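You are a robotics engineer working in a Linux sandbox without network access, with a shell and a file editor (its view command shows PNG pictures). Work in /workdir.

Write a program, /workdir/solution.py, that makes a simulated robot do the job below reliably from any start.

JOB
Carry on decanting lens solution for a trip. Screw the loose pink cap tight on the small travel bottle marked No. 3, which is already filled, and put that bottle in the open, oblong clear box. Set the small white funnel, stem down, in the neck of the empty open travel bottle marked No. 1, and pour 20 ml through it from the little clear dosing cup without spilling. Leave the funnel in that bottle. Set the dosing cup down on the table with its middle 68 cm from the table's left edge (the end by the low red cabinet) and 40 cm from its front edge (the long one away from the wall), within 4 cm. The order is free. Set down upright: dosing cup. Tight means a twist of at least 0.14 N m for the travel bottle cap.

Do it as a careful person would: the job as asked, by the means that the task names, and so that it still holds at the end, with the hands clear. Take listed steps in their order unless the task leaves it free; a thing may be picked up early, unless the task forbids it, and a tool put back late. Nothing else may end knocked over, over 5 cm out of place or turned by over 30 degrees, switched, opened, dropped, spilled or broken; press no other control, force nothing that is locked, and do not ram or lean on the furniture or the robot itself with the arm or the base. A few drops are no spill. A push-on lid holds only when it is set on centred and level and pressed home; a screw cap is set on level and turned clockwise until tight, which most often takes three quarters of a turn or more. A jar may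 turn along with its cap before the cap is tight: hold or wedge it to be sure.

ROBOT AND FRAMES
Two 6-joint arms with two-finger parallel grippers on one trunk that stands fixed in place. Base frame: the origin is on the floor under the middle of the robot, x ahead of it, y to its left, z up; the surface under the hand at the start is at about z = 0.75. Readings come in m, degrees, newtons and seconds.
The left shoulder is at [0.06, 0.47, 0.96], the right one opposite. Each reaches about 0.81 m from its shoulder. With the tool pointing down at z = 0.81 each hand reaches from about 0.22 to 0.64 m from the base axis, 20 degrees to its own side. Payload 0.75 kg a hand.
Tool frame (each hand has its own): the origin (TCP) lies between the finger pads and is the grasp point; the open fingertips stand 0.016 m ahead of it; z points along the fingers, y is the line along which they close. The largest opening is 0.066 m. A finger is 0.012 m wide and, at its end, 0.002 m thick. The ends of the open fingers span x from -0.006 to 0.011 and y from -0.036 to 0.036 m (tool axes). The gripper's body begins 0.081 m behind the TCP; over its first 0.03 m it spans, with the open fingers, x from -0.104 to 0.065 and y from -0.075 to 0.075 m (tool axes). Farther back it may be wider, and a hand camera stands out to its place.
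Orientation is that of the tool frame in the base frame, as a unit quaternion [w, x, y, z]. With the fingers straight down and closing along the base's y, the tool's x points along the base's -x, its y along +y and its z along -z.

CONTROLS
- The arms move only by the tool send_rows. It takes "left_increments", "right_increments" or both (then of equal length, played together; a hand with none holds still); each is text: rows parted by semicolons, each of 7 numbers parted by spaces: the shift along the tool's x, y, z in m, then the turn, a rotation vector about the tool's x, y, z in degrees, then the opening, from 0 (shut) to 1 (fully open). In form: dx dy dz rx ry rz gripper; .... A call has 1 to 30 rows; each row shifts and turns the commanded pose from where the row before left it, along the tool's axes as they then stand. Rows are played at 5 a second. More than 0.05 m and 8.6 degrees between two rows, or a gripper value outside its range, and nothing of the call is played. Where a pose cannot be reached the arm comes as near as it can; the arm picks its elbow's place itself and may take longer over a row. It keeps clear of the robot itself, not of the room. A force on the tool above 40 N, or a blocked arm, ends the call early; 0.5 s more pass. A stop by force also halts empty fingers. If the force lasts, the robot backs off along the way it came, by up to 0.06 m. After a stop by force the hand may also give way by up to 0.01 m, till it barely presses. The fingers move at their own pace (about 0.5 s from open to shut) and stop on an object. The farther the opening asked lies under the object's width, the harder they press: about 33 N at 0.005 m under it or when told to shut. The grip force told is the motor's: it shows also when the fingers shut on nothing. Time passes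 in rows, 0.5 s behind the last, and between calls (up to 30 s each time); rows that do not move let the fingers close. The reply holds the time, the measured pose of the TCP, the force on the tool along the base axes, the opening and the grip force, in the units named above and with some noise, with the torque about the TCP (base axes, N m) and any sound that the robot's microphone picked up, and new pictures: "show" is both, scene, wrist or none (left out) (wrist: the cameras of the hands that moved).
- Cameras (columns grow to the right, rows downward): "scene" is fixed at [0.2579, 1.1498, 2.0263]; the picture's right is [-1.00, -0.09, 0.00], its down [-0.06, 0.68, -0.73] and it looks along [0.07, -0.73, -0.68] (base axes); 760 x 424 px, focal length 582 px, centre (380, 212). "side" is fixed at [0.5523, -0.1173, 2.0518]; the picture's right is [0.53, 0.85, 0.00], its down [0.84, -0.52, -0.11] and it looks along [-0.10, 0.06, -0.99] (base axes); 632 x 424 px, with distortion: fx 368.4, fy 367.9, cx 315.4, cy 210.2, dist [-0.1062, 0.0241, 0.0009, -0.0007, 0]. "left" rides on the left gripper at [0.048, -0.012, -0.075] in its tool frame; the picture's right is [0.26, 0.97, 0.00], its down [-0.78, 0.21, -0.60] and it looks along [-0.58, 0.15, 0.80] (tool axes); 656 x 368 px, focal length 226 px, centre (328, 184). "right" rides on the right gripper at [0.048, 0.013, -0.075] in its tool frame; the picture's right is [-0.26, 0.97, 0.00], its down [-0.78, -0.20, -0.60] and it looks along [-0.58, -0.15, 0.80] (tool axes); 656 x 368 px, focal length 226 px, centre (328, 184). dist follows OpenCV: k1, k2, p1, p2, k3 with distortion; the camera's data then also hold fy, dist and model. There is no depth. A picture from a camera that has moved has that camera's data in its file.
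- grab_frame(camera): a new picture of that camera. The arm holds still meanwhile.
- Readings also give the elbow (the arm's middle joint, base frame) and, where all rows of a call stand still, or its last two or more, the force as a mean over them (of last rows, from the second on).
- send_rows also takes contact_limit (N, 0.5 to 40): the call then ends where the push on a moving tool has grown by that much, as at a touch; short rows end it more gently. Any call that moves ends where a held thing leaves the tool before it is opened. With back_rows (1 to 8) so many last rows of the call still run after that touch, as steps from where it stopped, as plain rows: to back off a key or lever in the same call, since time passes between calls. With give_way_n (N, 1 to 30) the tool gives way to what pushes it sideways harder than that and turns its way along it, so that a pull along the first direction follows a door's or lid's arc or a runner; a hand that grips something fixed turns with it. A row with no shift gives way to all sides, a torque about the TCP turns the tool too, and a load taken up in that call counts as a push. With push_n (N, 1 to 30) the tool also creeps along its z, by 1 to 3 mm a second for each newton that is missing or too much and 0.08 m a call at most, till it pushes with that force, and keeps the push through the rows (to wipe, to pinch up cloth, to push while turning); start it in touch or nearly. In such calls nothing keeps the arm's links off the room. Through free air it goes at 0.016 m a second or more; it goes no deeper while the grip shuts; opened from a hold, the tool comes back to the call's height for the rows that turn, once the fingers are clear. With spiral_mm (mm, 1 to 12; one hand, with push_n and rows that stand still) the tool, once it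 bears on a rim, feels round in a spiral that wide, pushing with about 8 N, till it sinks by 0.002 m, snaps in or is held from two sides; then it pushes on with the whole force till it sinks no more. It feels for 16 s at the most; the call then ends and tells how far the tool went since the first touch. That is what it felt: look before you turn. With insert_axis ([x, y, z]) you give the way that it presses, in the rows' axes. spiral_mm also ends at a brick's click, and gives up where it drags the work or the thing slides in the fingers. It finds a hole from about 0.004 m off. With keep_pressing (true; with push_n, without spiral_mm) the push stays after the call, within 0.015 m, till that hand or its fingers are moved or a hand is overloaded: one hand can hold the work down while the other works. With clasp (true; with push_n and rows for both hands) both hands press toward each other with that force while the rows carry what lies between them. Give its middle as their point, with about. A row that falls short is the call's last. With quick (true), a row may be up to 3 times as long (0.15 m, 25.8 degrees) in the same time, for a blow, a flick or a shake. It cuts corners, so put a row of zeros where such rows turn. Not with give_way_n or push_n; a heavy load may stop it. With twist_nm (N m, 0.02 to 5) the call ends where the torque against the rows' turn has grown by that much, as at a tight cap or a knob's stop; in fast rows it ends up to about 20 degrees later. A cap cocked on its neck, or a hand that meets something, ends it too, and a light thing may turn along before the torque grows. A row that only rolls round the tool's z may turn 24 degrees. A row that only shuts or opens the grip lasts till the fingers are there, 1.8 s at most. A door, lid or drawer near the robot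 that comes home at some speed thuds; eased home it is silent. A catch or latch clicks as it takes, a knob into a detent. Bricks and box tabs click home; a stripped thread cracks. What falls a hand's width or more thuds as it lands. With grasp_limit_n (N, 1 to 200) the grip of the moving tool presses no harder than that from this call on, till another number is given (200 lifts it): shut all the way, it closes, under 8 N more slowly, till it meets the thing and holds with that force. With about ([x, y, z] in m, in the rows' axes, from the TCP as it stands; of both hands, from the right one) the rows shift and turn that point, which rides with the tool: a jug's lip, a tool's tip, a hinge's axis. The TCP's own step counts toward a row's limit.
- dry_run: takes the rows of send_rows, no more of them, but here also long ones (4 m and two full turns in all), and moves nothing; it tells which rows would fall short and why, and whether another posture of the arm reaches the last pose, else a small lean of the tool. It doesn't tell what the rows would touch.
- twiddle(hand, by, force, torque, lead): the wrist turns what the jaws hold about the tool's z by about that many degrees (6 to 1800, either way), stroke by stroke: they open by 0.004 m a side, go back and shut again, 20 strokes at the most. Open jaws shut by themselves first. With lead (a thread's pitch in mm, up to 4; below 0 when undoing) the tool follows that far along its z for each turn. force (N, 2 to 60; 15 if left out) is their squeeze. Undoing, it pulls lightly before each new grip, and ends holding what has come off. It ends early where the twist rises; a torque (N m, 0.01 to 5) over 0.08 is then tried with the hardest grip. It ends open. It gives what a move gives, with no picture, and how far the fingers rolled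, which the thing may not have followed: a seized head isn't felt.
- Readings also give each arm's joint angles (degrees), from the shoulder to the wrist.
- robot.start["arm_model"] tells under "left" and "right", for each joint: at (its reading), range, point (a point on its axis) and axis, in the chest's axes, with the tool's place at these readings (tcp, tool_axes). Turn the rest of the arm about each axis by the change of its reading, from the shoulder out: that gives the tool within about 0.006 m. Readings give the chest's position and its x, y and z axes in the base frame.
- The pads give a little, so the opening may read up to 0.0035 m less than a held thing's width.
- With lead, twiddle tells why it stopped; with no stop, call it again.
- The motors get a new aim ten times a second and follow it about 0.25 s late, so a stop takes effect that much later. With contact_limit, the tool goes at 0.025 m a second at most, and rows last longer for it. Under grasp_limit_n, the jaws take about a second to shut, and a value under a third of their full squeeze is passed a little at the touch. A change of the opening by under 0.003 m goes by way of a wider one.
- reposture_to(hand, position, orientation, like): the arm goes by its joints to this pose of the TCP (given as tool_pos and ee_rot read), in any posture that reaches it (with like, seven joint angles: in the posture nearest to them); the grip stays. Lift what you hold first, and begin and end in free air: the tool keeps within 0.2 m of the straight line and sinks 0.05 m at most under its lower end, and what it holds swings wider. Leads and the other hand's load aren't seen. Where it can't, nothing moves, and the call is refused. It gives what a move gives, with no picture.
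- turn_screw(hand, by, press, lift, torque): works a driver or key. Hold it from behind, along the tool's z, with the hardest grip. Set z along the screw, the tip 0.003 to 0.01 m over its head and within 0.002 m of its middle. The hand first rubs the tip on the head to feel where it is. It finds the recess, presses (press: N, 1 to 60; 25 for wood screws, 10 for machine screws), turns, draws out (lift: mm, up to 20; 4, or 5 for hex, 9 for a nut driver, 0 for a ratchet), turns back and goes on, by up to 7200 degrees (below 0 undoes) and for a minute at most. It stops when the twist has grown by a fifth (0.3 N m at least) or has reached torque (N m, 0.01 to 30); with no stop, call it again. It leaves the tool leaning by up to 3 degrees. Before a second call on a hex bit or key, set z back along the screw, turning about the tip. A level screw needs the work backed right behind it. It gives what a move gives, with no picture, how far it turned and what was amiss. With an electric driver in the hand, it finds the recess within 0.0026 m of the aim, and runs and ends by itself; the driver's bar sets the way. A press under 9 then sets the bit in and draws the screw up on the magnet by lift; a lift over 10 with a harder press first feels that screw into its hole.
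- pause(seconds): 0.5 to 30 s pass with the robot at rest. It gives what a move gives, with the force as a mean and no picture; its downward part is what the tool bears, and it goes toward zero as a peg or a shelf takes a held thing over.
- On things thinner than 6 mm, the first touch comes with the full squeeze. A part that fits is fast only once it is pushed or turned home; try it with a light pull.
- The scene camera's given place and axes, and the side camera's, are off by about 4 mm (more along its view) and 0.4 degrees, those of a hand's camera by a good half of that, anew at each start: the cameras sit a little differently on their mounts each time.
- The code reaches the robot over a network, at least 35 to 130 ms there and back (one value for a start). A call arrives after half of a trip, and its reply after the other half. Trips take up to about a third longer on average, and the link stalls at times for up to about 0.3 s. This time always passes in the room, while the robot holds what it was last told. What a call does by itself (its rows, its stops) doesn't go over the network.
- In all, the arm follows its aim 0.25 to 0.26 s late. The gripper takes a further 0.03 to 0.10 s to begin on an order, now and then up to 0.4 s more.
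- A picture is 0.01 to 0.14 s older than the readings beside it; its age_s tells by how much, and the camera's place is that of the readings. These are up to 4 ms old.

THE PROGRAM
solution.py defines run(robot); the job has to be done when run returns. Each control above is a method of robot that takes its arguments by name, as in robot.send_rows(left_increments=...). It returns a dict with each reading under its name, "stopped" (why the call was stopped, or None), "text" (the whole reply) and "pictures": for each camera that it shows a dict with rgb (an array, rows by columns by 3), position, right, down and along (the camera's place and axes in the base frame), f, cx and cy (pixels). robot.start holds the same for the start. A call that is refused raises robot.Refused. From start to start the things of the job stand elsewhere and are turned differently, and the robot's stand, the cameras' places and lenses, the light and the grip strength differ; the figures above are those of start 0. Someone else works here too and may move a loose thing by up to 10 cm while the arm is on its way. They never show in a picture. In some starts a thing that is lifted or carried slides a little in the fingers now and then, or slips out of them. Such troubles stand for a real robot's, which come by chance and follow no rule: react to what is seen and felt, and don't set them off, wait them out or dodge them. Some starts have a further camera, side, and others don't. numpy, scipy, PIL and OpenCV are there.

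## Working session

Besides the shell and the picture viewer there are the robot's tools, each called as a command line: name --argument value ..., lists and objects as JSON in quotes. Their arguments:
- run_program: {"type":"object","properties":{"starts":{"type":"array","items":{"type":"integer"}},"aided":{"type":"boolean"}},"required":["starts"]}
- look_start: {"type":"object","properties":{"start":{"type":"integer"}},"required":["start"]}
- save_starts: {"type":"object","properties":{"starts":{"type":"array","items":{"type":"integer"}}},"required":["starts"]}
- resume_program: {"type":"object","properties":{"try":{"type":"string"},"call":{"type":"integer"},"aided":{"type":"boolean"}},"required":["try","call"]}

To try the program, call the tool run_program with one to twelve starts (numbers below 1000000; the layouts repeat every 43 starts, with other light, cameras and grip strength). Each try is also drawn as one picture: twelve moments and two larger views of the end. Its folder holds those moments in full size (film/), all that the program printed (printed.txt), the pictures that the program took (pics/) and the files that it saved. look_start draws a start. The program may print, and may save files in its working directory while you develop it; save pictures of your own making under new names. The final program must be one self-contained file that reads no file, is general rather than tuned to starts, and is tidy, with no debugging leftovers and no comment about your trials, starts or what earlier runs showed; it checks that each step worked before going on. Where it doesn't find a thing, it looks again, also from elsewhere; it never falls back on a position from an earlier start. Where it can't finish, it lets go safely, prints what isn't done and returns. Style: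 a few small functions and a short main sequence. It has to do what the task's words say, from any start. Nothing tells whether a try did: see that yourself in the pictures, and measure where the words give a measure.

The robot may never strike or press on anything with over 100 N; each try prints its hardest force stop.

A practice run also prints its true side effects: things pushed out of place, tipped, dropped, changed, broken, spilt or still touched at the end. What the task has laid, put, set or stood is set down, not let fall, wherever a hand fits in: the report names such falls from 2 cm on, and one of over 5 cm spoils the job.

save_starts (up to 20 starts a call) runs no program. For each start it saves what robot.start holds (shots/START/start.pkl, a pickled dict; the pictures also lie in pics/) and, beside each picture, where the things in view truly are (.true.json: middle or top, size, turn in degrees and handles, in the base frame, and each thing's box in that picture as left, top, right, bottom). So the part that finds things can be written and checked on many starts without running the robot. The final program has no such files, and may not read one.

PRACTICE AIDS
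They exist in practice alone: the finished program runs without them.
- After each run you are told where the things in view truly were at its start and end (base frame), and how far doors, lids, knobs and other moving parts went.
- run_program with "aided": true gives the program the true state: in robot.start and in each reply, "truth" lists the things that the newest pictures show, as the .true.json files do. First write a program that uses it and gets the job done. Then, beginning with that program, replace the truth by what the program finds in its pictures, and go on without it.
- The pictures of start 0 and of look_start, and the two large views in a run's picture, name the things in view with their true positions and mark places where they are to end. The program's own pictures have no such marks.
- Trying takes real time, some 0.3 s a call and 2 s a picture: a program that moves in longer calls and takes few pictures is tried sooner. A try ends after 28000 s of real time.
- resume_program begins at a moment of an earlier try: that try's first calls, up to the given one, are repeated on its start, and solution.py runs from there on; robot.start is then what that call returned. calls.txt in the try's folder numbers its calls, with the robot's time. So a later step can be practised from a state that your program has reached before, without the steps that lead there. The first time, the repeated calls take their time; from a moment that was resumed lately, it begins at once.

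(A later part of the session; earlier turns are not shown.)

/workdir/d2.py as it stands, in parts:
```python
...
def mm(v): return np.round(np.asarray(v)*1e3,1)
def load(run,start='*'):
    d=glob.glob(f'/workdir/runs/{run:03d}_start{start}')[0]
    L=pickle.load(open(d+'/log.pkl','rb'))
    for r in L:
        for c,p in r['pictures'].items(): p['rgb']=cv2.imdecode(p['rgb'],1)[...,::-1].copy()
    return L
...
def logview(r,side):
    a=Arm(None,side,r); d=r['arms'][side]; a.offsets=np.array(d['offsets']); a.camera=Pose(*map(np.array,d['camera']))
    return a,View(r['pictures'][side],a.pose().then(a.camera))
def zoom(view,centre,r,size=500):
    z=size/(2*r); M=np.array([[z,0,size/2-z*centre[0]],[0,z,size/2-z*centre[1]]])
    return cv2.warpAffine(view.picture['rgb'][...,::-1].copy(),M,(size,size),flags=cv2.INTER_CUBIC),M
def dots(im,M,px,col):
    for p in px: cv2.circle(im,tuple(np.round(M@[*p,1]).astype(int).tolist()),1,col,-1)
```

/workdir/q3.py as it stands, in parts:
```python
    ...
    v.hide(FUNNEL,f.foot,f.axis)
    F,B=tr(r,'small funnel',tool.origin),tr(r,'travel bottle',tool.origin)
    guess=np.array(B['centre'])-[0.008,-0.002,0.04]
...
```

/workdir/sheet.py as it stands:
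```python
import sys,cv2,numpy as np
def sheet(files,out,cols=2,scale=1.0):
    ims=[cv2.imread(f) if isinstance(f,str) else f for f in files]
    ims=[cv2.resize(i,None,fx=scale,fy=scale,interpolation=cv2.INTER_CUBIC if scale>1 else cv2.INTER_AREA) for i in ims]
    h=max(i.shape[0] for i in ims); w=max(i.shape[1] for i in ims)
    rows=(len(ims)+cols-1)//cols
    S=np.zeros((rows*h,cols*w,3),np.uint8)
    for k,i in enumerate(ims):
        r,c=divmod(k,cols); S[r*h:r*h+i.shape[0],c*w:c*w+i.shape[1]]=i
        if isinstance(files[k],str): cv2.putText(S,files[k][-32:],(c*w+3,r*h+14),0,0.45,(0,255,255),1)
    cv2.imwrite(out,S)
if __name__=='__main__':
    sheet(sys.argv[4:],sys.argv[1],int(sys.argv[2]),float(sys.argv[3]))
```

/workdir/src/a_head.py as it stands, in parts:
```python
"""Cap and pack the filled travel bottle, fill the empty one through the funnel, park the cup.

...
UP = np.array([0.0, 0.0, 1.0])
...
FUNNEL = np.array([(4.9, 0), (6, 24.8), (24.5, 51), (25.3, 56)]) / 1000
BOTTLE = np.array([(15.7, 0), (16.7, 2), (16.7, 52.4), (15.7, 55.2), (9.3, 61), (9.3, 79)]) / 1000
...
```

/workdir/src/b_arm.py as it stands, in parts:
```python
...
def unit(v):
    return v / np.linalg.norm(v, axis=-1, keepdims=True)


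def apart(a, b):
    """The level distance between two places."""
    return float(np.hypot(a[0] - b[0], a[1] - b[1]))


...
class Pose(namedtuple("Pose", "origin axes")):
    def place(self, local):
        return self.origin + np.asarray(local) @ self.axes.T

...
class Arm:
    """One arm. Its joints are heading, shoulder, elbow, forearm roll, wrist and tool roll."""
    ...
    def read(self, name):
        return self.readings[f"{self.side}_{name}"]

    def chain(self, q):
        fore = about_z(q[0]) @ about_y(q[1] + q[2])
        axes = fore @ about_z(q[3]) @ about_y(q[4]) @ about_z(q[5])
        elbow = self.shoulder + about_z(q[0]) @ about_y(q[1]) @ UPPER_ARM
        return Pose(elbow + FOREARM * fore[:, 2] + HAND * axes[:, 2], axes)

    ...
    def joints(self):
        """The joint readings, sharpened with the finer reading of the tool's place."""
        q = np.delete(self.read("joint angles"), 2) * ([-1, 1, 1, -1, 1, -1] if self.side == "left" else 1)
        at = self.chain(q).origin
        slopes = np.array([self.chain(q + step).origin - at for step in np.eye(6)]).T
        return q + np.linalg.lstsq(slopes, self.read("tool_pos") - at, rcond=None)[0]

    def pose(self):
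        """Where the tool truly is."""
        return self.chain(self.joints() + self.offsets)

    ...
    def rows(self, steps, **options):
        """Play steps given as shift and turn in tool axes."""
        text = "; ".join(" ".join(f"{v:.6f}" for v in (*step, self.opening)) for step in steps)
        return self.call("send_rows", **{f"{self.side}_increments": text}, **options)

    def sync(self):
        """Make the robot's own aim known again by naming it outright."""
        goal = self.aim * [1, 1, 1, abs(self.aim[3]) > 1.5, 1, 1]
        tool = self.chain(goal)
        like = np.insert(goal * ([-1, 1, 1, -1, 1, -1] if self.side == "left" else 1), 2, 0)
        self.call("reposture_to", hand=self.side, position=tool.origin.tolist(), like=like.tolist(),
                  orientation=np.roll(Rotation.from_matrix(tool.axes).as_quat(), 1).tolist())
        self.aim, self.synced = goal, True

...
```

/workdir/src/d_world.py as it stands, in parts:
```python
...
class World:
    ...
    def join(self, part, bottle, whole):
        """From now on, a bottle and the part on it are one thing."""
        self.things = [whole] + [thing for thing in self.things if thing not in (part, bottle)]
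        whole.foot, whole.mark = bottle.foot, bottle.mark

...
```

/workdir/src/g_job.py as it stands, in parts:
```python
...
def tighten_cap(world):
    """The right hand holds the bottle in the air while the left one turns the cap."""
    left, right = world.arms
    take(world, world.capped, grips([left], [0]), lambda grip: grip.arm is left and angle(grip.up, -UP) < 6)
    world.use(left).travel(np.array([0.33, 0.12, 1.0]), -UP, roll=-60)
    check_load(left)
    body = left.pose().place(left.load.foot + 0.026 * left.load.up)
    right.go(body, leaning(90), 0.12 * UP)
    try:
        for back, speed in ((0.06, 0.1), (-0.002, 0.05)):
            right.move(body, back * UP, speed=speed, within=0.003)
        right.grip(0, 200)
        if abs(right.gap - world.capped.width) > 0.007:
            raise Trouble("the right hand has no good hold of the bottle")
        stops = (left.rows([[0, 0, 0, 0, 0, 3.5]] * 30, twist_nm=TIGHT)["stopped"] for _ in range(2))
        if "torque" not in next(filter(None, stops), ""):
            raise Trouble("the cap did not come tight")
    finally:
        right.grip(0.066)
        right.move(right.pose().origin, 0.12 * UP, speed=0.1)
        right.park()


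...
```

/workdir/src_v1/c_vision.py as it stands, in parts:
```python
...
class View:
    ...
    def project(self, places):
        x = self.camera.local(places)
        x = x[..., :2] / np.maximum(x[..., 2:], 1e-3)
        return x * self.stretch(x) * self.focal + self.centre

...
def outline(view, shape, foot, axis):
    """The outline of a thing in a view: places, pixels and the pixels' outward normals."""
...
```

```bash
cd /workdir; cat > tr.sh <<'E'
#!/bin/bash
# tr.sh run start from_call to_call
sed -e 's/array(\[ */[/g; s/\])/]/g; s/  */ /g' runs/$(printf %03d $1)_start$2/dev.txt | awk -v a=$3 -v b=$4 '{n=substr($1,2)+0} n>=a && n<=b' | cut -c1-${5:-230}
E
chmod +x tr.sh; for s in 3 13; do echo == $s; n=$(grep -m1 "tighten_cap" runs/028_start$s/dev.txt | sed 's/\[\([0-9]*\).*/\1/'); ./tr.sh 28 $s $((n-25)) $((n+25)); done; echo == 8; ./tr.sh 28 8 60 135
```

```text
== 3
[101 t248] load l cap 0.53 foot [-1.6 -0. 21.4] up [-0.6 -0.1 0. ] gap 0.025 true tilt 0 err [-2 0 -1] z 123 
[106 t267] load l cap 0.42 foot [-2. -0. 21.3] up [-0.1 -0.1 -0. ] gap 0.025 true tilt 1 err [-2 -1 -1] z 150 rel 252
[106 t267] sees l b3 True [0.61] moved [-1.6 1.7 -3. ] err ([-3, 2], 0)
[108 t270] load l cap 0.39 foot [-2.3 0. 21.4] up [-0. -0.1 -0. ] gap 0.025 true tilt 1 err [-2 0 -1] z 111 rel 252
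[108 t270] sees l b3 True [0.53] moved [ 0.5 -0.7 1.8] err ([-3, 1], 0)
[115 t278] home 7 calls, miss [-0.3 -0.2 0.7]
[117 t281] call l [] tcp [431 112 836] q5 -160 F [0.6, -1.0, 11.5] M [0.24, 0.31, 0.07] gaps 0.025 0.0659
[118 t286] call l [] tcp [431 110 834] q5 154 F [3.5, -4.1, 13.9] M [0.42, 0.35, 0.04] gaps 0.025 0.0659
[122 t292] tighten_cap 
[127 t313] load l b3 0.55 foot [-2.3 -0.4 83.1] up [-0.4 -0.3 0. ] gap 0.025 true tilt 2 err [-3 0 5] z 171 rel 1
[134 t342] call l [] tcp [ 331 124 1007] q5 44 F [5.7, -5.0, -1.3] M [0.24, 0.14, 0.33] gaps 0.025 0.0296
[135 t348] call l ['stopped in row 30 (left hand): the held thing left the tool; the commanded pose is now the measured one'] tcp [ 332 122 1008] q5 145 F [-1.5, 4.2, -4.4] M [-0.36, -0.19, -0.05] gaps 0.0 0.0289
[136 t350] call r ['heard: thud'] tcp [320 130 944] q5 5 F [0.4, 0.6, -1.6] M [0.35, -0.16, 0.01] gaps 0.0 0.0659
[139 t362] TROUBLE the cap did not come tight
[139 t362] regroup 
[145 t375] sees l b1 True [0.67] moved [-0.6 1.1 0.1] err ([-2, 1], 0)
[147 t378] sees l funnel True [0.82] moved [-0.3 1. -0.4] err ([-1, 0], 0)
== 13
[101 t247] load l cap 0.48 foot [-1. 0. 20.6] up [-0.3 -0.3 0. ] gap 0.0248 true tilt 0 err [ 2 -1 -1] z 120 
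[105 t260] load l cap 0.56 foot [-1.8 0.1 19.5] up [-0.4 -0.2 0. ] gap 0.0248 true tilt 0 err [ 3 -1 0] z 152 rel 110
[105 t260] sees l b3 True [0.7] moved [-0.8 0.4 -0.9] err ([2, -1], 0)
[107 t263] load l cap 0.45 foot [-2. 0.1 19.5] up [-0. -0.1 -0. ] gap 0.0248 true tilt 1 err [ 4 -1 0] z 112 rel 111
[107 t263] sees l b3 True [0.62] moved [ 0.8 -0.7 0.3] err ([3, -1], 0)
[114 t271] home 7 calls, miss [ 0.3 -0.1 0.4]
[116 t274] call l [] tcp [403 83 835] q5 -160 F [2.4, -3.0, 10.1] M [0.0, 0.05, 0.0] gaps 0.0248 0.0659
[117 t279] call l [] tcp [403 83 833] q5 154 F [-4.6, 5.4, 9.1] M [0.06, -0.11, 0.01] gaps 0.0248 0.0659
[121 t285] tighten_cap 
[126 t306] load l b3 0.5 foot [-1. -0.1 81.7] up [-0.1 -0.9 0. ] gap 0.0248 true tilt 0 err [ 3 -1 5] z 170 rel 220
[132 t333] call l [] tcp [ 330 125 1005] q5 44 F [4.5, -3.3, -3.0] M [-0.1, -0.1, 0.3] gaps 0.0248 0.0299
[133 t342] call l ['stopped in row 30 (left hand): the held thing left the tool; the commanded pose is now the measured one'] tcp [ 331 124 1007] q5 148 F [-6.9, 8.1, -6.1] M [-0.2, -0.32, -0.03] gaps 0.0 0.0288
[134 t343] call r ['heard: thud'] tcp [316 132 944] q5 -7 F [0.3, -1.4, 0.1] M [-0.08, -0.04, 0.02] gaps 0.0 0.0659
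[136 t350] call r ["right hand out of reach, approached as far as the arm can: row 13 (row 13: the arm can't take that pose from t"] tcp [ 441 -154 951] q5 -13 F [-0.4, 1.4, -10.4] M [0.16, -0.35, 0.0] gaps 0.0 0.0659
[136 t350] TROUBLE the right arm was held up: out of reach
[136 t350] regroup 
[144 t369] sees r b1 True [0.71] moved [ 0. -0.4 0.6] err ([2, -1], 0)
== 8
[68 t180] screw_cap_on 
[68 t180] pick ('cap', 'left', 0, 0)
[70 t184] sees l cap True [0.88] moved [ 0.1 -0.1 -0.5] err ([9, -1], 0)
[73 t190] sees l cap True [0.91] moved [-1. 0.9 -0.1] err ([8, 0], 0)
[83 t208] load l cap 0.58 foot [ 2.2 0. 23.6] up [-0.2 -0.3 0. ] gap 0.0248 true tilt 1 err [8 0 0] z 122 
[88 t227] load l cap 0.42 foot [ 2.1 0.1 24. ] up [-0.1 -0.1 -0. ] gap 0.0248 true tilt 0 err [7 0 0] z 150 rel 28
[88 t227] sees l b3 True [0.45] moved [-2.3 0. -4.6] err ([8, -1], 0)
[90 t229] load l cap 0.37 foot [ 2.1 0.1 24.1] up [-0. -0. 0.] gap 0.0248 true tilt 1 err [7 0 0] z 108 rel 28
[90 t229] sees l b3 True [0.41] moved [ 0.1 0.9 -2.5] err ([8, 0], 0)
[98 t239] home 8 calls, miss [0.6 0.3 0.9]
[100 t242] call l [] tcp [500 199 840] q5 -160 F [0.1, 0.3, 8.4] M [0.22, 0.2, -0.05] gaps 0.0248 0.0659
[100 t242] TROUBLE the cap did not go onto the neck
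[100 t242] regroup 
[107 t251] load l cap 0.27 foot [ 2.1 0.1 24.1] up [0. 0. 0.] gap 0.0248 true tilt 1 err [6 1 0] z 120 rel 29
[107 t251] sees l b3 False [0.04] moved [0. 0. 0.] err ([-45, -50], 1)
[110 t264] sees r b3 False [0.09] moved [0. 0. 0.] err ([153, 223], 0)
[112 t268] sees r b1 True [0.74] moved [-0.2 1. 0.6] err ([6, 0], 0)
[116 t279] load l cap 0.26 foot [ 2.1 0.1 24.1] up [0. 0. 0.] gap 0.0248 true tilt 0 err [7 1 2] z 125 rel 28
[116 t279] sees l funnel True [0.52] moved [-1.3 1.4 1.2] err ([7, 1], 0)
[119 t289] sees r cup True [0.87] moved [ 0.6 1.3 -0.3] err ([7, -1], 0)
[121 t293] box r True ([6, -3], 179)
[121 t293] find_missing ['b3']
[126 t302] load l cap 0.25 foot [ 2.1 0.1 24.1] up [0. 0. 0.] gap 0.0248 true tilt 0 err [8 0 0] z 276 rel 28
[128 t307] load l cap 0.29 foot [ 2.1 0.1 24.1] up [0. 0. 0.] gap 0.0248 true tilt 1 err [6 2 1] z 274 rel 28
```

```bash
cd /workdir; for s in 0 2; do echo == $s; n=$(grep -m1 "seat_funnel" runs/028_start$s/dev.txt | sed 's/\[\([0-9]*\).*/\1/'); ./tr.sh 28 $s $((n+15)) $((n+160)) 150 | sed 's/gap 0.0//; s/true //; s/sees l b1 True/b1/; s/load l funnel/fu/' | head -42; done
```

```text
== 0
[167 t422] fu 0.79 foot [30.3 -4.4 44.7] up [-4. 1.3 2.1] 439 tilt 4 err [-9 4 1] z 125 
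[167 t422] b1 [0.65] moved [-1.4 2.3 -0. ] err ([-9, 4], 0)
[169 t426] fu 0.76 foot [30.2 -4.4 44.9] up [-0.1 0.1 0. ] 439 tilt 0 err [-8 3 0] z 98 
[169 t426] b1 [0.66] moved [ 0.3 -0.4 0.2] err ([-8, 3], 0)
[189 t449] home 20 calls, miss [ 0. -0.5 0.2]
[191 t451] fu 0.71 foot [30.2 -4.5 44.8] up [ 0. -0.1 -0. ] 439 tilt 2 err [-8 4 1] z 81 
[193 t454] fu 0.78 foot [30.2 -4.5 44.8] up [-0. 0.1 0. ] 439 tilt 1 err [-8 4 1] z 100 
[193 t454] b1 [0.66] moved [0.2 0.4 0.3] err ([-8, 4], 0)
[211 t475] home 18 calls, miss [-0.5 -0.1 0.7]
[213 t477] fu 0.71 foot [30.2 -4.5 44.8] up [ 0. -0. -0.] 439 tilt 2 err [-8 4 1] z 80 
[215 t479] fu 0.75 foot [30.2 -4.4 44.8] up [ 0. 0. -0.] 439 tilt 1 err [-9 4 1] z 97 
[215 t479] b1 [0.69] moved [-0.2 -0.2 0.2] err ([-8, 3], 0)
[226 t491] home 11 calls, miss [-0. -0.2 0.3]
[228 t494] fu 0.71 foot [30.2 -4.5 44.8] up [-0.1 -0.1 0. ] 438 tilt 2 err [-8 4 1] z 81 
[230 t496] fu 0.76 foot [30.2 -4.4 44.8] up [ 0. 0.1 -0. ] 438 tilt 0 err [-8 4 1] z 99 
[230 t496] b1 [0.67] moved [ 0.5 -0.5 -0.6] err ([-8, 3], 0)
[237 t504] home 7 calls, miss [ 0.4 0.4 -0.6]
[239 t506] fu 0.71 foot [30.1 -4.4 44.8] up [-0. 0. 0.] 439 tilt 1 err [-8 3 1] z 80 
[241 t509] fu 0.72 foot [30.1 -4.4 44.9] up [ 0. 0. -0.] 439 tilt 1 err [-8 4 1] z 90 
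[241 t509] b1 [0.71] moved [0. 0.4 0.8] err ([-8, 3], 0)
[248 t518] home 7 calls, miss [0.3 0.5 0.2]
[250 t520] fu 0.72 foot [30.2 -4.4 44.7] up [-0.1 -0. 0. ] 438 tilt 1 err [-8 4 1] z 80 
[252 t523] fu 0.73 foot [30.1 -4.4 44.8] up [ 0. 0. -0.] 438 tilt 1 err [-8 4 1] z 92 
[252 t523] b1 [0.71] moved [ 0. -0.7 -0.5] err ([-8, 4], 0)
[266 t538] home 14 calls, miss [-0.1 0.2 1. ]
[268 t540] fu 0.69 foot [30.1 -2.1 43. ] up [ 2.3 0.1 -1.1] 434 tilt 4 err [-8 3 0] z 82 
[268 t540] TROUBLE the funnel's stem does not find the neck
[268 t540] regroup 
[275 t559] sees r b1 True [0.62] moved [ 1.5 -1.1 0.6] err ([-6, 3], 0)
[277 t563] sees r cup True [0.76] moved [0.9 0.5 0.5] err ([-3, 2], 0)
[279 t569] box r True ([-5, 3], 1)
[279 t569] find_missing []
[279 t569] seat_funnel 
[283 t584] fu 0.83 foot [38.1 0.2 36. ] up [ 2. -9.5 -1.4] 43 tilt 10 err [-9 3 0] z 128 
[283 t584] b1 [0.61] moved [-2.1 0.4 -1.2] err ([-8, 3], 0)
[285 t587] fu 0.73 foot [38. 0.2 36.2] up [ 0. 0. -0.] 43 tilt 1 err [-8 3 0] z 88 
[285 t587] b1 [0.52] moved [ 0.8 -0.2 0.5] err ([-8, 3], 0)
[304 t610] home 19 calls, miss [ 0.4 -0.6 6.2]
[306 t612] fu 0.69 foot [37.9 0.2 36.2] up [ 0. -0. -0.] 43 tilt 3 err [-9 2 0] z 82 
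[308 t615] fu 0.8 foot [38.1 0.2 36. ] up [ 0. -0.1 -0. ] 43 tilt 1 err [-8 3 1] z 103 
[308 t615] b1 [0.44] moved [-0.3 0.2 -0.1] err ([-8, 3], 0)
== 2
[163 t405] fu 0.88 foot [29.6 -0.3 46.3] up [-0.1 0.2 0.1] 458 tilt 0 err [-3 1 0] z 123 
[163 t405] b1 [0.5] moved [-0.2 0.1 -1.2] err ([-3, 0], 0)
[165 t408] fu 0.87 foot [29.6 -0.3 46.4] up [ 0. -0. -0.] 458 tilt 0 err [-4 0 0] z 97 
[165 t408] b1 [0.63] moved [-0.2 0. 0.3] err ([-3, 0], 0)
[177 t421] home 12 calls, miss [ 0.5 -0.2 0.4]
[179 t423] fu 0.78 foot [29.5 -0.3 46.5] up [-0. 0.2 0. ] 458 tilt 2 err [-4 0 1] z 80 
[181 t426] fu 0.86 foot [29.5 -0.2 46.3] up [ 0.1 -0. -0.1] 458 tilt 0 err [-3 0 1] z 96 
[181 t426] b1 [0.6] moved [-0.2 -0. 0.7] err ([-3, 0], 0)
[207 t456] home 26 calls, miss [-0.9 0.9 0.6]
[209 t458] fu 0.76 foot [28.6 -0.2 46.8] up [-0.1 1. 0. ] 456 tilt 2 err [-3 0 1] z 81 
[211 t461] fu 0.84 foot [28.6 -0.3 46.8] up [-0.1 -0. 0.1] 456 tilt 0 err [-4 0 0] z 98 
[211 t461] b1 [0.63] moved [ 0.2 -0.6 -0.9] err ([-3, -1], 0)
[218 t469] home 7 calls, miss [ 0. 0.4 -0. ]
[220 t471] fu 0.77 foot [28.6 -0.3 46.8] up [ 0.1 0.1 -0. ] 456 tilt 1 err [-4 0 0] z 80 
[222 t474] fu 0.81 foot [28.5 -0.1 46.9] up [ 0.1 0. -0.1] 456 tilt 1 err [-4 0 1] z 89 
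[222 t474] b1 [0.64] moved [ 0.8 -1.3 -0.5] err ([-2, -1], 0)
[234 t487] home 12 calls, miss [0.8 0.2 0.8]
[236 t489] fu 0.77 foot [28.4 -0.2 46.9] up [-0. 0.1 0. ] 456 tilt 2 err [-4 0 1] z 81 
[238 t492] fu 0.86 foot [28.6 -0.2 46.7] up [ 0. -0.2 -0. ] 456 tilt 0 err [-4 0 1] z 98 
[238 t492] b1 [0.68] moved [-1.1 0.6 0.8] err ([-3, -1], 0)
[247 t502] home 9 calls, miss [ 0.4 0.3 -0.8]
[249 t504] fu 0.77 foot [28.5 -0.2 46.8] up [-0. 0.2 0. ] 456 tilt 2 err [-4 0 0] z 80 
[251 t507] fu 0.81 foot [28.6 -0.1 46.7] up [ 0. -0.1 -0. ] 456 tilt 1 err [-4 0 1] z 90 
[251 t507] b1 [0.67] moved [ 1. -1.3 -0.4] err ([-3, -1], 0)
[278 t539] home 27 calls, miss [-0. 0.4 -0.5]
[280 t541] fu 0.77 foot [28.5 -0.2 46.7] up [-0.1 0.2 0.1] 456 tilt 2 err [-4 1 1] z 77 
[280 t541] TROUBLE the funnel's stem does not find the neck
[280 t541] regroup 
[287 t560] sees r b1 True [0.71] moved [-0.8 0.7 1.2] err ([-4, 0], 0)
[289 t564] sees r cup True [0.84] moved [ 0.5 0.7 -0.5] err ([-4, -1], 0)
[291 t570] box r True ([-2, -4], 180)
[291 t570] find_missing []
[291 t570] seat_funnel 
[291 t570] set_down ('left', [445, 415, 750]
[295 t582] fu 0.74 foot [28.6 -0.2 46.3] up [ 0.2 -0.2 -0.1] 456 tilt 1 err [-1 -2 0] z 26 
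[301 t593] sees l funnel True [0.82] moved [ 3.9 0.8 -0.1] err ([-1, -1], 0)
[301 t593] pick ('funnel', 'left', 32, None)
[304 t597] sees l funnel True [0.86] moved [-0.1 0.2 -0.2] err ([-1, -1], 0)
[307 t601] sees l funnel True [0.81] moved [-0. -0.2 0.3] err ([-1, -1], 0)
```

```bash
cd /workdir; cat > t24.py <<'E'
from d2 import *
ims=[]
for s,side,cs in ((2,'left',(165,179,209,220,236,249,280)),(0,'left',(169,191,213,228,239))):
    L=load(28,s)
    for c in cs:
        a,v=logview(L[c],side); W=L[c]['world']; ld=W['arms'][side]['load']; tool=a.pose()
        foot=tool.place(ld[1]); b=np.array(W['feet']['empty'][0])
        im,M=zoom(v,v.project(b+0.079*UP),26,320)
        dots(im,M,outline(v,FUNNEL,foot,tool.axes@ld[2])[1],(0,255,0)); dots(im,M,outline(v,BOTTLE,b,UP)[1],(0,0,255))
        cv2.putText(im,f's{s} c{c} {mm(foot-b)}',(3,14),0,0.45,(255,255,255),1); ims.append(im)
        print(s,c,np.round(a.joints()),mm(foot-b),[ (t['centre'],t['tilt']) for t in L[c]['truth'] if t['name'] in('small funnel','travel bottle') and apart(t['centre'],b)<0.03])
cv2.imwrite('v/a.png',np.vstack([np.hstack(ims[i:i+4]) for i in (0,4,8)]))
E
python3 t24.py
```

```text
2 165 [-57.  45.  56.  -0.  48.  -3.] [ 0.1 -0.4 98.3] [([0.405, -0.085, 0.875], 0), ([0.404, -0.084, 0.79], 0)]
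2 179 [-57.  45.  60.   0.  42.  -3.] [ 1.6 -3.  80.7] [([0.406, -0.087, 0.857], 2), ([0.404, -0.085, 0.79], 1)]
2 209 [-57.  45.  59.  -0.  44.  -3.] [ 1.1 -2.4 80.9] [([0.405, -0.086, 0.858], 2), ([0.404, -0.084, 0.79], 0)]
2 220 [-57.  46.  57.  -0.  46.  -3.] [ 1.8 -2.3 81.2] [([0.407, -0.087, 0.858], 1), ([0.405, -0.086, 0.79], 2)]
2 236 [-57.  46.  57.  -0.  45.  -3.] [ 2.  -2.5 82.1] [([0.408, -0.088, 0.858], 2), ([0.405, -0.086, 0.79], 2)]
2 249 [-57.  47.  56.  -0.  46.  -3.] [ 3.2 -3.7 81. ] [([0.408, -0.089, 0.858], 2), ([0.405, -0.086, 0.79], 2)]
2 280 [-57.  46.  58.  -0.  45.  -3.] [-1.   1.  78.4] [([0.405, -0.086, 0.854], 2), ([0.405, -0.086, 0.79], 0)]
0 169 [-60.  36.  71.  -0.  45.   2.] [-0.2  0.1 98.3] [([0.365, -0.044, 0.876], 0), ([0.365, -0.044, 0.79], 0)]
0 191 [-60.  36.  75.   0.  39.   2.] [ 0.6 -2.  80.7] [([0.365, -0.046, 0.858], 2), ([0.365, -0.044, 0.79], 0)]
0 213 [-60.  36.  74.  -0.  40.   2.] [ 1.2 -2.1 79.5] [([0.366, -0.046, 0.857], 2), ([0.365, -0.045, 0.79], 1)]
0 228 [-60.  36.  75.   0.  40.   2.] [ 0.   0.1 79.9] [([0.364, -0.044, 0.858], 2), ([0.365, -0.044, 0.79], 0)]
0 239 [-60.  37.  72.  -0.  42.   2.] [ 2.1 -2.  79.8] [([0.367, -0.046, 0.857], 1), ([0.366, -0.045, 0.79], 1)]
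```

View /workdir/v/a.png

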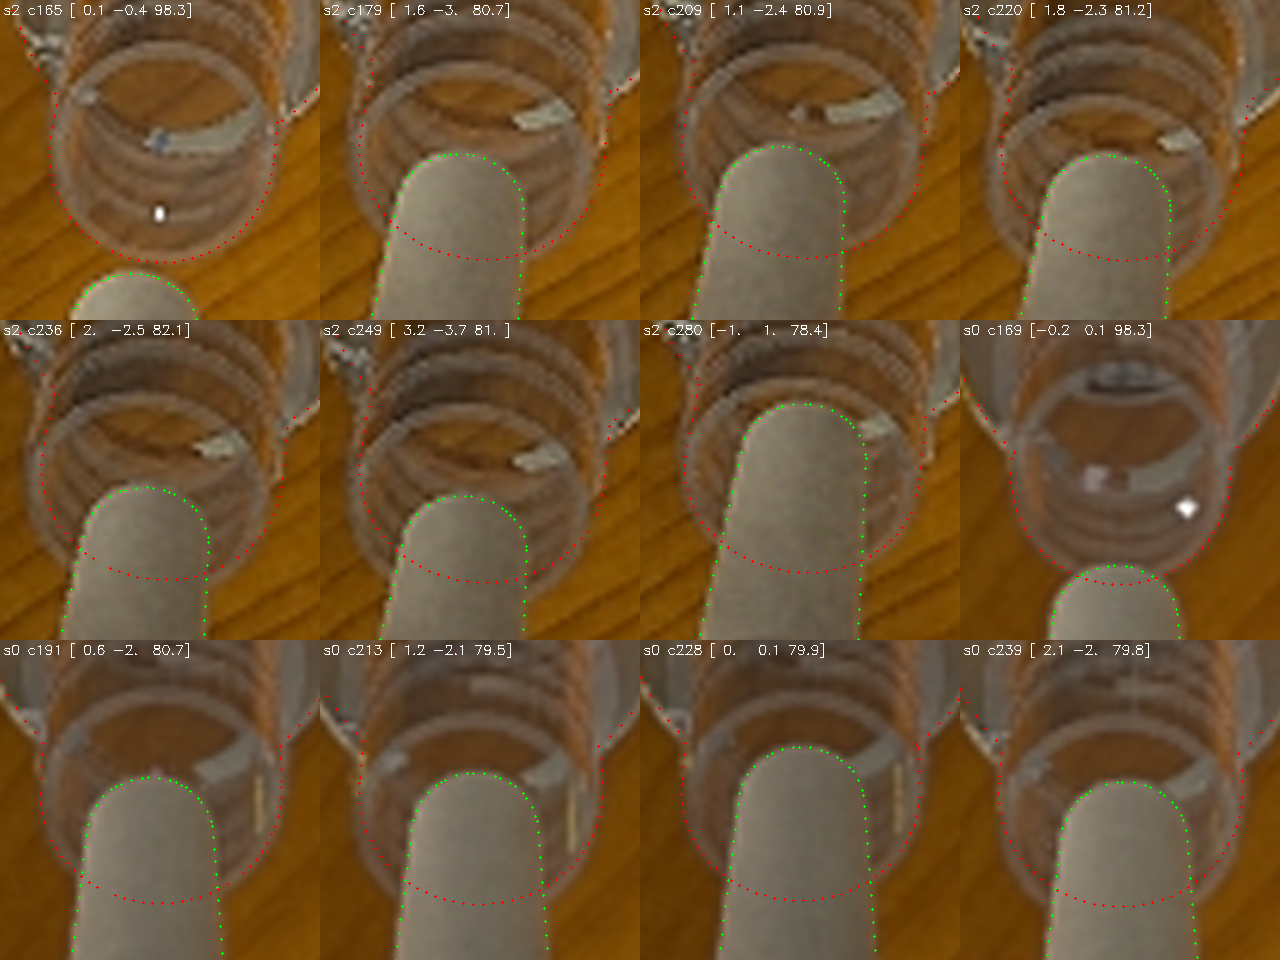

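```bash
cd /workdir; cat > t25.py <<'E'
from d2 import *
def show(run,s,side,rng):
    L=load(run,s); pa=pq=None
    for c in rng:
        r=L[c]; a=Arm(None,side,dict(r,pictures=L[0]['pictures'])); W=r['world']; d=W['arms'][side]; a.offsets=np.array(d['offsets'])
        q=a.joints(); aim=np.array(r['arms'][side]['aim']); b=np.array(W['feet']['empty'][0]); e=a.pose().place(d['load'][1])-b
        rad=unit((b-a.shoulder)*[1,1,0]); tan=np.cross(UP,rad); ax=a.pose().axes@d['load'][2]
        if pq is not None: print(c,'daim',np.round((aim-pa)[[0,1,2,4]],2),'dq',np.round((q-pq)[[0,1,2,4]],2),'lag',np.round((aim-q)[[0,1,2,4]],2),'r,t,z',mm([e@rad,e@tan,e[2]]),'tilt %.1f'%np.degrees(ax@rad))
        pa,pq=aim,q
if __name__=='__main__':
    show(28,2,'left',range(164,179)); print(); show(28,0,'left',range(215,228)); print(); show(27,0,'right',range(223,237))
E
python3 t25.py | sed 's/  */ /g'
```

```text
165 daim [0. 0. 0. 0.] dq [-0.01 0. 0.07 -0.04] lag [-0.18 -0.61 0.55 -0.68] r,t,z [ 0.2 -0.3 98.6] tilt 0.3
166 daim [-0.02 -1.37 0.53 -0.41] dq [-0.02 0.07 0.36 -0.36] lag [-0.17 -2.06 0.71 -0.73] r,t,z [-0.3 -0.3 95.9] tilt 0.3
167 daim [ 0.01 -0.2 0.66 -0.8 ] dq [-0.05 -0.05 0.28 -0.5 ] lag [-0.11 -2.21 1.1 -1.03] r,t,z [ 0.4 -0.4 95.4] tilt 0.1
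168 daim [ 0.03 0.07 0.36 -0.43] dq [-0.03 -0.01 0.68 -0.53] lag [-0.06 -2.13 0.78 -0.93] r,t,z [-0.8 -0.8 91.8] tilt 0.2
169 daim [ 0.05 0.27 -0.01 -0.26] dq [-0.01 0.01 0.36 -0.44] lag [ 0. -1.87 0.41 -0.75] r,t,z [-0.9 -0.6 90. ] tilt 0.1
170 daim [ 0.04 0.29 -0.04 -0.24] dq [-0. 0.01 0.02 -0.18] lag [ 0.04 -1.59 0.34 -0.8 ] r,t,z [-0.4 -0.7 90.1] tilt -0.0
171 daim [ 0.04 0.2 0.12 -0.32] dq [-0.01 -0.03 0.18 -0.41] lag [ 0.1 -1.36 0.29 -0.72] r,t,z [ 0.4 -0.9 90. ] tilt -0.3
172 daim [ 0.06 0.08 0.34 -0.42] dq [ 0.04 0.02 0.11 -0.3 ] lag [ 0.11 -1.3 0.52 -0.84] r,t,z [ 0.9 -0.8 89.5] tilt -0.5
173 daim [ 0.05 -0. 0.49 -0.49] dq [ 0.09 0.03 0.49 -0.52] lag [ 0.07 -1.34 0.53 -0.81] r,t,z [ 0.4 0.2 86.7] tilt -0.4
174 daim [-0.01 0.08 0.33 -0.42] dq [ 0.03 0. 0.52 -0.49] lag [ 0.03 -1.26 0.34 -0.75] r,t,z [-0.4 0.5 84. ] tilt -0.4
175 daim [-0.02 0.17 0.07 -0.24] dq [ 0.01 0. 0.04 -0.12] lag [-0. -1.09 0.37 -0.87] r,t,z [-0.1 0.6 83.9] tilt -0.5
176 daim [-0.03 0.13 0.13 -0.26] dq [-0.02 -0.01 0.06 -0.25] lag [-0.01 -0.95 0.43 -0.88] r,t,z [ 0.5 0.3 84. ] tilt -0.7
177 daim [-0.01 0.04 0.32 -0.36] dq [ 0.01 0.02 0.31 -0.4 ] lag [-0.03 -0.93 0.45 -0.85] r,t,z [ 0.4 0.3 82.4] tilt -0.7
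178 daim [ 0.02 0.52 0.67 -1.2 ] dq [-0.02 0.1 0.41 -1.27] lag [ 0.01 -0.5 0.7 -0.77] r,t,z [ 3. -0.2 80.8] tilt -1.5

216 daim [ 0. -0.79 1.02 -0.64] dq [ 0.02 -0.06 -0.08 0.06] lag [-0.05 -2.92 0.91 -1.21] r,t,z [-0.5 0.2 97. ] tilt 0.6
217 daim [-0. -0.42 1.3 -1.46] dq [-0.01 0.03 1.05 -1.17] lag [-0.05 -3.37 1.16 -1.49] r,t,z [-1.7 0.2 91.6] tilt 0.5
218 daim [ 0. 0.25 0.06 -0.31] dq [-0.02 -0.06 0.51 -0.71] lag [-0.02 -3.07 0.7 -1.09] r,t,z [-1.6 -0.2 89.9] tilt 0.2
219 daim [ 0.03 0.24 0.08 -0.32] dq [-0. 0. -0.02 -0.31] lag [ 0.01 -2.83 0.79 -1.1 ] r,t,z [-0.2 -0.1 90.4] tilt -0.1
220 daim [ 0.02 0.07 0.38 -0.45] dq [-0. -0.02 0.49 -0.51] lag [ 0.03 -2.75 0.69 -1.04] r,t,z [-0.9 -0.2 88.2] tilt -0.1
221 daim [ 0.02 0.15 0.23 -0.38] dq [-0. -0.02 0.13 -0.27] lag [ 0.06 -2.57 0.78 -1.16] r,t,z [-0.5 -0.3 87.9] tilt -0.3
222 daim [ 0.03 0.11 0.31 -0.42] dq [-0.03 -0.03 0.46 -0.42] lag [ 0.11 -2.43 0.63 -1.16] r,t,z [-1.4 -0.6 85.9] tilt -0.3
223 daim [ 0.05 0.22 0.11 -0.33] dq [ 0.01 -0.01 0.07 -0.35] lag [ 0.15 -2.2 0.68 -1.14] r,t,z [-0.3 -0.6 86.2] tilt -0.6
224 daim [ 0.05 0.09 0.35 -0.44] dq [ 0.01 0.03 0.49 -0.54] lag [ 0.19 -2.14 0.54 -1.04] r,t,z [-1. -0.6 83.5] tilt -0.6
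225 daim [ 0.05 0.11 0.1 -0.21] dq [ 0.01 -0.02 0.06 -0.22] lag [ 0.22 -2.01 0.58 -1.03] r,t,z [-0.4 -0.6 83.6] tilt -0.8
226 daim [ 0.04 0.04 0.25 -0.29] dq [ 0.06 0.01 0.24 -0.27] lag [ 0.21 -1.98 0.58 -1.05] r,t,z [-0.8 -0. 82.3] tilt -0.8
227 daim [ 0.02 0.59 0.61 -1.21] dq [ 0.03 -0.05 0.73 -1.24] lag [ 0.21 -1.34 0.46 -1.02] r,t,z [ 0. 0. 79.9] tilt -1.3

224 daim [-0.05 0.12 -0.69 0.76] dq [-0.02 0.13 0.08 -0.02] lag [-0.19 -0.04 -1.2 0.58] r,t,z [-1.3 0.6 97.6] tilt 0.0
225 daim [-0.03 0.41 -0.12 -1.21] dq [-0.05 0.59 -0.46 -0.07] lag [-0.17 -0.21 -0.86 -0.56] r,t,z [ 0.8 -0.9 95.2] tilt 0.1
226 daim [ 0.06 0.13 0.32 -0.45] dq [-0.03 0.2 -0.03 -0.45] lag [-0.08 -0.29 -0.51 -0.56] r,t,z [ 2.4 -0.3 94.2] tilt -0.2
227 daim [ 0.02 -0.03 0.59 -0.56] dq [ 0.02 -0.02 0.19 -0.47] lag [-0.08 -0.3 -0.12 -0.65] r,t,z [ 3.1 0.2 93.9] tilt -0.5
228 daim [-0.01 -0.1 0.7 -0.6 ] dq [-0. 0.02 0.65 -0.57] lag [-0.09 -0.42 -0.06 -0.67] r,t,z [ 1.2 0.2 90.6] tilt -0.4
229 daim [-0.01 0.1 0.38 -0.48] dq [-0.01 0.04 0.5 -0.61] lag [-0.09 -0.36 -0.18 -0.54] r,t,z [ 0.4 0.1 88.1] tilt -0.5
230 daim [-0. 0.18 0.24 -0.43] dq [ 0. 0.03 0.21 -0.46] lag [-0.1 -0.22 -0.14 -0.5 ] r,t,z [ 0.8 0.1 87.2] tilt -0.7
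231 daim [-0.01 0.14 0.31 -0.45] dq [-0.01 -0. 0.3 -0.32] lag [-0.1 -0.07 -0.13 -0.64] r,t,z [ 0.2 -0. 85.9] tilt -0.7
232 daim [-0. 0.21 0.2 -0.41] dq [ 0.02 0.21 0.25 -0.53] lag [-0.11 -0.08 -0.17 -0.51] r,t,z [ 0.3 0.1 83.3] tilt -0.8
233 daim [-0.01 0.09 0.13 -0.22] dq [-0.03 0.23 0.02 -0.2 ] lag [-0.09 -0.22 -0.06 -0.54] r,t,z [ 0.5 -0.2 81.4] tilt -0.7
234 daim [-0. 0.69 0.48 -1.16] dq [-0. 0.64 0.36 -1.13] lag [-0.08 -0.17 0.06 -0.57] r,t,z [ 1.2 -0.2 75.1] tilt -0.9
235 daim [0. 0. 0. 0.] dq [0. 0.02 0.02 0. ] lag [-0.09 -0.2 0.05 -0.57] r,t,z [ 1.2 -0.2 74.7] tilt -1.0
236 daim [ 0.02 0.83 0.98 -1.81] dq [ 0.01 0.81 1.12 -1.87] lag [-0.07 -0.17 -0.09 -0.51] r,t,z [-0.7 -0.1 63.6] tilt -0.9
```

```bash
cd /workdir; cat > t26.py <<'E'
exec(open('d2.py').read())
rows=[]
for d in sorted(glob.glob('runs/02[78]_start*')):
    L=pickle.load(open(d+'/log.pkl','rb'))
    for side in ('left','right'):
        R=[]; pq=None; ok=True
        for r in L[1:]:
            if 'arms' not in r: continue
            a=Arm(None,side,dict(r,pictures=L[0]['pictures'])); q=a.joints(); aim=np.array(r['arms'][side]['aim'])
            if r['call']=='reposture_to' and r['args']['hand']==side: ok=True; pq=None; continue
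            if side+'_increments' in r['args'] and (r['stopped'] or 'short' in r['text'] or 'push_n' in r['args'] or 'twist_nm' in r['args']): ok=False
            if ok and pq is not None and side+'_increments' in r['args']:
                R.append(np.r_[q-pq,aim-q,apart(a.chain(q).origin,a.shoulder),aim-pa,a.chain(q).axes[2,2]])
            pq=q; pa=aim
        R=np.array(R); out=[]
        for j in (0,1,2,4):
            for sg in (1,-1):
                m=(sg*R[:,j]>0.15)&(sg*R[:,13+j]>0.05)&(abs(R[:,j])<4)
                out.append('%5.2f~%.2f'%(np.median(R[m,6+j]),np.subtract(*np.percentile(R[m,6+j],[84,16]))/2) if m.sum()>2 else '    -     ')
        print(d[5:].ljust(11),side[0],' '.join(out)); rows.append(R)
R=np.vstack(rows)
for j in (0,1,2,4):
  for sg in (1,-1):
    out=[]
    for lo in (0.25,0.35,0.45,0.5,0.55,0.6):
        m=(sg*R[:,j]>0.15)&(sg*R[:,13+j]>0.05)&(abs(R[:,j])<6)&(R[:,12]>lo)&(R[:,12]<lo+(0.1 if lo<0.45 else 0.05))
        out.append(np.round(np.percentile(R[m,6+j],[10,50,90]),1).tolist() if m.sum()>4 else None)
    print(j,sg,out)
E
python3 t26.py
```

```text
Traceback (most recent call last):
  File "/workdir/t26.py", line 9, in <module>
    a=Arm(None,side,dict(r,pictures=L[0]['pictures'])); q=a.joints(); aim=np.array(r['arms'][side]['aim'])
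  File "<string>", line 122, in __init__
  File "<string>", line 136, in read_pose
  File "<string>", line 127, in read
KeyError: 'left_ee_rot'
```

```bash
cd /workdir; sed -i "s/if 'arms' not in r: continue/if 'arms' not in r or 'left_ee_rot' not in r: continue/" t26.py; python3 t26.py
```

```text
027_start0  l  0.09~0.04 -0.10~0.05 -0.38~0.14 -2.74~0.72 -0.04~0.20 -0.55~0.04  0.04~0.14 -0.27~0.15
027_start0  r  0.10~0.11 -0.05~0.10 -0.21~0.16 -2.21~0.64 -0.13~0.20 -0.74~0.42 -0.12~0.19 -0.51~0.35
027_start1  l  0.16~0.08 -0.13~0.09 -0.43~0.23 -2.74~0.42  0.23~0.14 -0.44~0.13 -0.01~0.12 -0.36~0.21
027_start1  r  0.05~0.11 -0.03~0.08  0.21~0.11 -1.33~0.16 -0.23~0.18 -0.90~0.07 -0.17~0.15 -0.26~0.21
027_start2  l  0.01~0.08 -0.19~0.13 -0.14~0.16 -2.46~0.12 -0.14~0.22 -0.61~0.18  0.12~0.14 -0.16~0.20
027_start2  r  0.12~0.07  0.17~0.04     -      -2.96~0.14  0.28~0.17 -0.52~0.14     -      -0.36~0.19
027_start3  l  0.20~0.06  0.03~0.07 -0.48~0.31 -2.20~0.35  0.14~0.27 -0.44~0.20  0.05~0.16 -0.38~0.21
027_start3  r  0.27~0.42  0.06~0.23 -0.00~0.21 -2.05~0.20 -0.89~0.44 -1.44~0.29  0.55~0.29  0.13~0.14
028_start0  l  0.14~0.10  0.05~0.08 -0.57~0.19 -3.01~0.71  0.63~0.34 -0.25~0.35 -0.17~0.46 -1.01~0.36
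028_start0  r -0.15~0.06 -0.26~0.05  0.74~0.41 -1.17~0.46 -0.21~0.43 -0.88~0.16 -0.10~0.12 -0.14~0.21
028_start13 l  0.18~0.04 -0.12~0.07 -0.17~0.10 -1.62~0.04 -0.05~0.13 -0.75~0.15  0.26~0.23 -0.27~0.25
028_start13 r  0.07~0.15 -0.12~0.12 -0.16~0.07 -2.01~0.33  0.14~0.23 -0.53~0.16 -0.04~0.25 -0.33~0.23
028_start2  l  0.04~0.12 -0.07~0.12 -0.25~0.35 -2.59~0.73  0.49~0.27 -0.31~0.39 -0.35~0.33 -0.88~0.24
028_start2  r -0.09~0.10 -0.14~0.08  0.06~0.22 -2.79~0.35  0.20~0.28 -0.52~0.13     -      -0.53~0.27
028_start23 l  0.06~0.11 -0.04~0.06 -0.25~0.20 -1.99~0.36  0.20~0.23 -0.74~0.07  0.01~0.06 -0.36~0.28
028_start23 r -0.36~0.13 -0.57~0.17  0.21~0.17 -1.86~0.19 -0.64~0.16 -1.33~0.35  0.57~0.19  0.42~0.22
028_start3  l     -      -0.07~0.08 -0.14~0.15 -1.43~0.35  0.08~0.16 -0.51~0.21 -0.07~0.14 -0.29~0.31
028_start3  r -1.38~0.22 -1.65~0.18  0.27~0.78 -1.21~0.66  0.71~0.21 -0.04~0.22 -0.47~0.20 -0.92~0.26
028_start8  l -0.00~0.12 -0.17~0.14 -0.14~0.25 -1.43~0.69 -0.04~0.45 -0.57~0.23 -0.03~0.12 -0.31~0.21
028_start8  r  0.21~0.19 -0.20~0.13 -0.76~0.98 -2.72~0.91  0.93~0.86 -0.50~0.33 -0.21~0.33 -0.64~0.35
0 1 [[-0.2, 0.1, 0.7], [-0.1, 0.1, 0.3], [-0.2, 0.1, 0.2], [-0.5, -0.1, 0.2], [-1.4, 0.1, 0.2], [-0.1, 0.1, 0.3]]
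0 -1 [[-0.7, -0.0, 0.9], [-0.3, -0.1, 0.1], [-0.8, -0.2, 0.0], [-0.9, -0.3, 0.1], [-1.7, -0.2, 0.0], [-0.3, -0.1, 0.1]]
1 1 [[-0.4, -0.1, 2.4], [-0.4, -0.1, 0.3], [-0.4, -0.2, 0.3], [-0.5, -0.2, 0.3], [-2.3, -0.4, 0.3], [-0.7, -0.6, -0.2]]
1 -1 [[-2.1, -1.5, -0.7], [-2.6, -2.1, -1.2], [-2.7, -2.4, -2.1], [-2.9, -2.0, -1.2], [-3.5, -2.6, -2.0], [-3.4, -3.0, -1.9]]
2 1 [[-0.6, 0.1, 0.8], [-0.3, 0.0, 0.6], [-0.3, -0.0, 0.3], [-0.7, -0.2, 0.3], [-0.9, 0.6, 1.6], [0.2, 0.7, 1.0]]
2 -1 [[-0.9, -0.6, -0.2], [-1.0, -0.7, -0.3], [-1.1, -0.6, -0.4], [-1.7, -0.9, -0.4], [-1.5, -0.5, 0.5], [-1.2, -0.3, 0.3]]
4 1 [[-1.0, -0.1, 0.4], [-0.3, -0.0, 0.2], [-0.3, 0.1, 0.4], [-0.3, 0.0, 0.7], [-0.8, -0.2, 0.6], [-0.7, -0.2, 0.2]]
4 -1 [[-0.8, -0.3, 0.0], [-0.7, -0.3, 0.0], [-0.6, -0.3, 0.2], [-0.6, -0.1, 0.6], [-1.1, -0.8, 0.1], [-1.4, -1.0, -0.5]]
```

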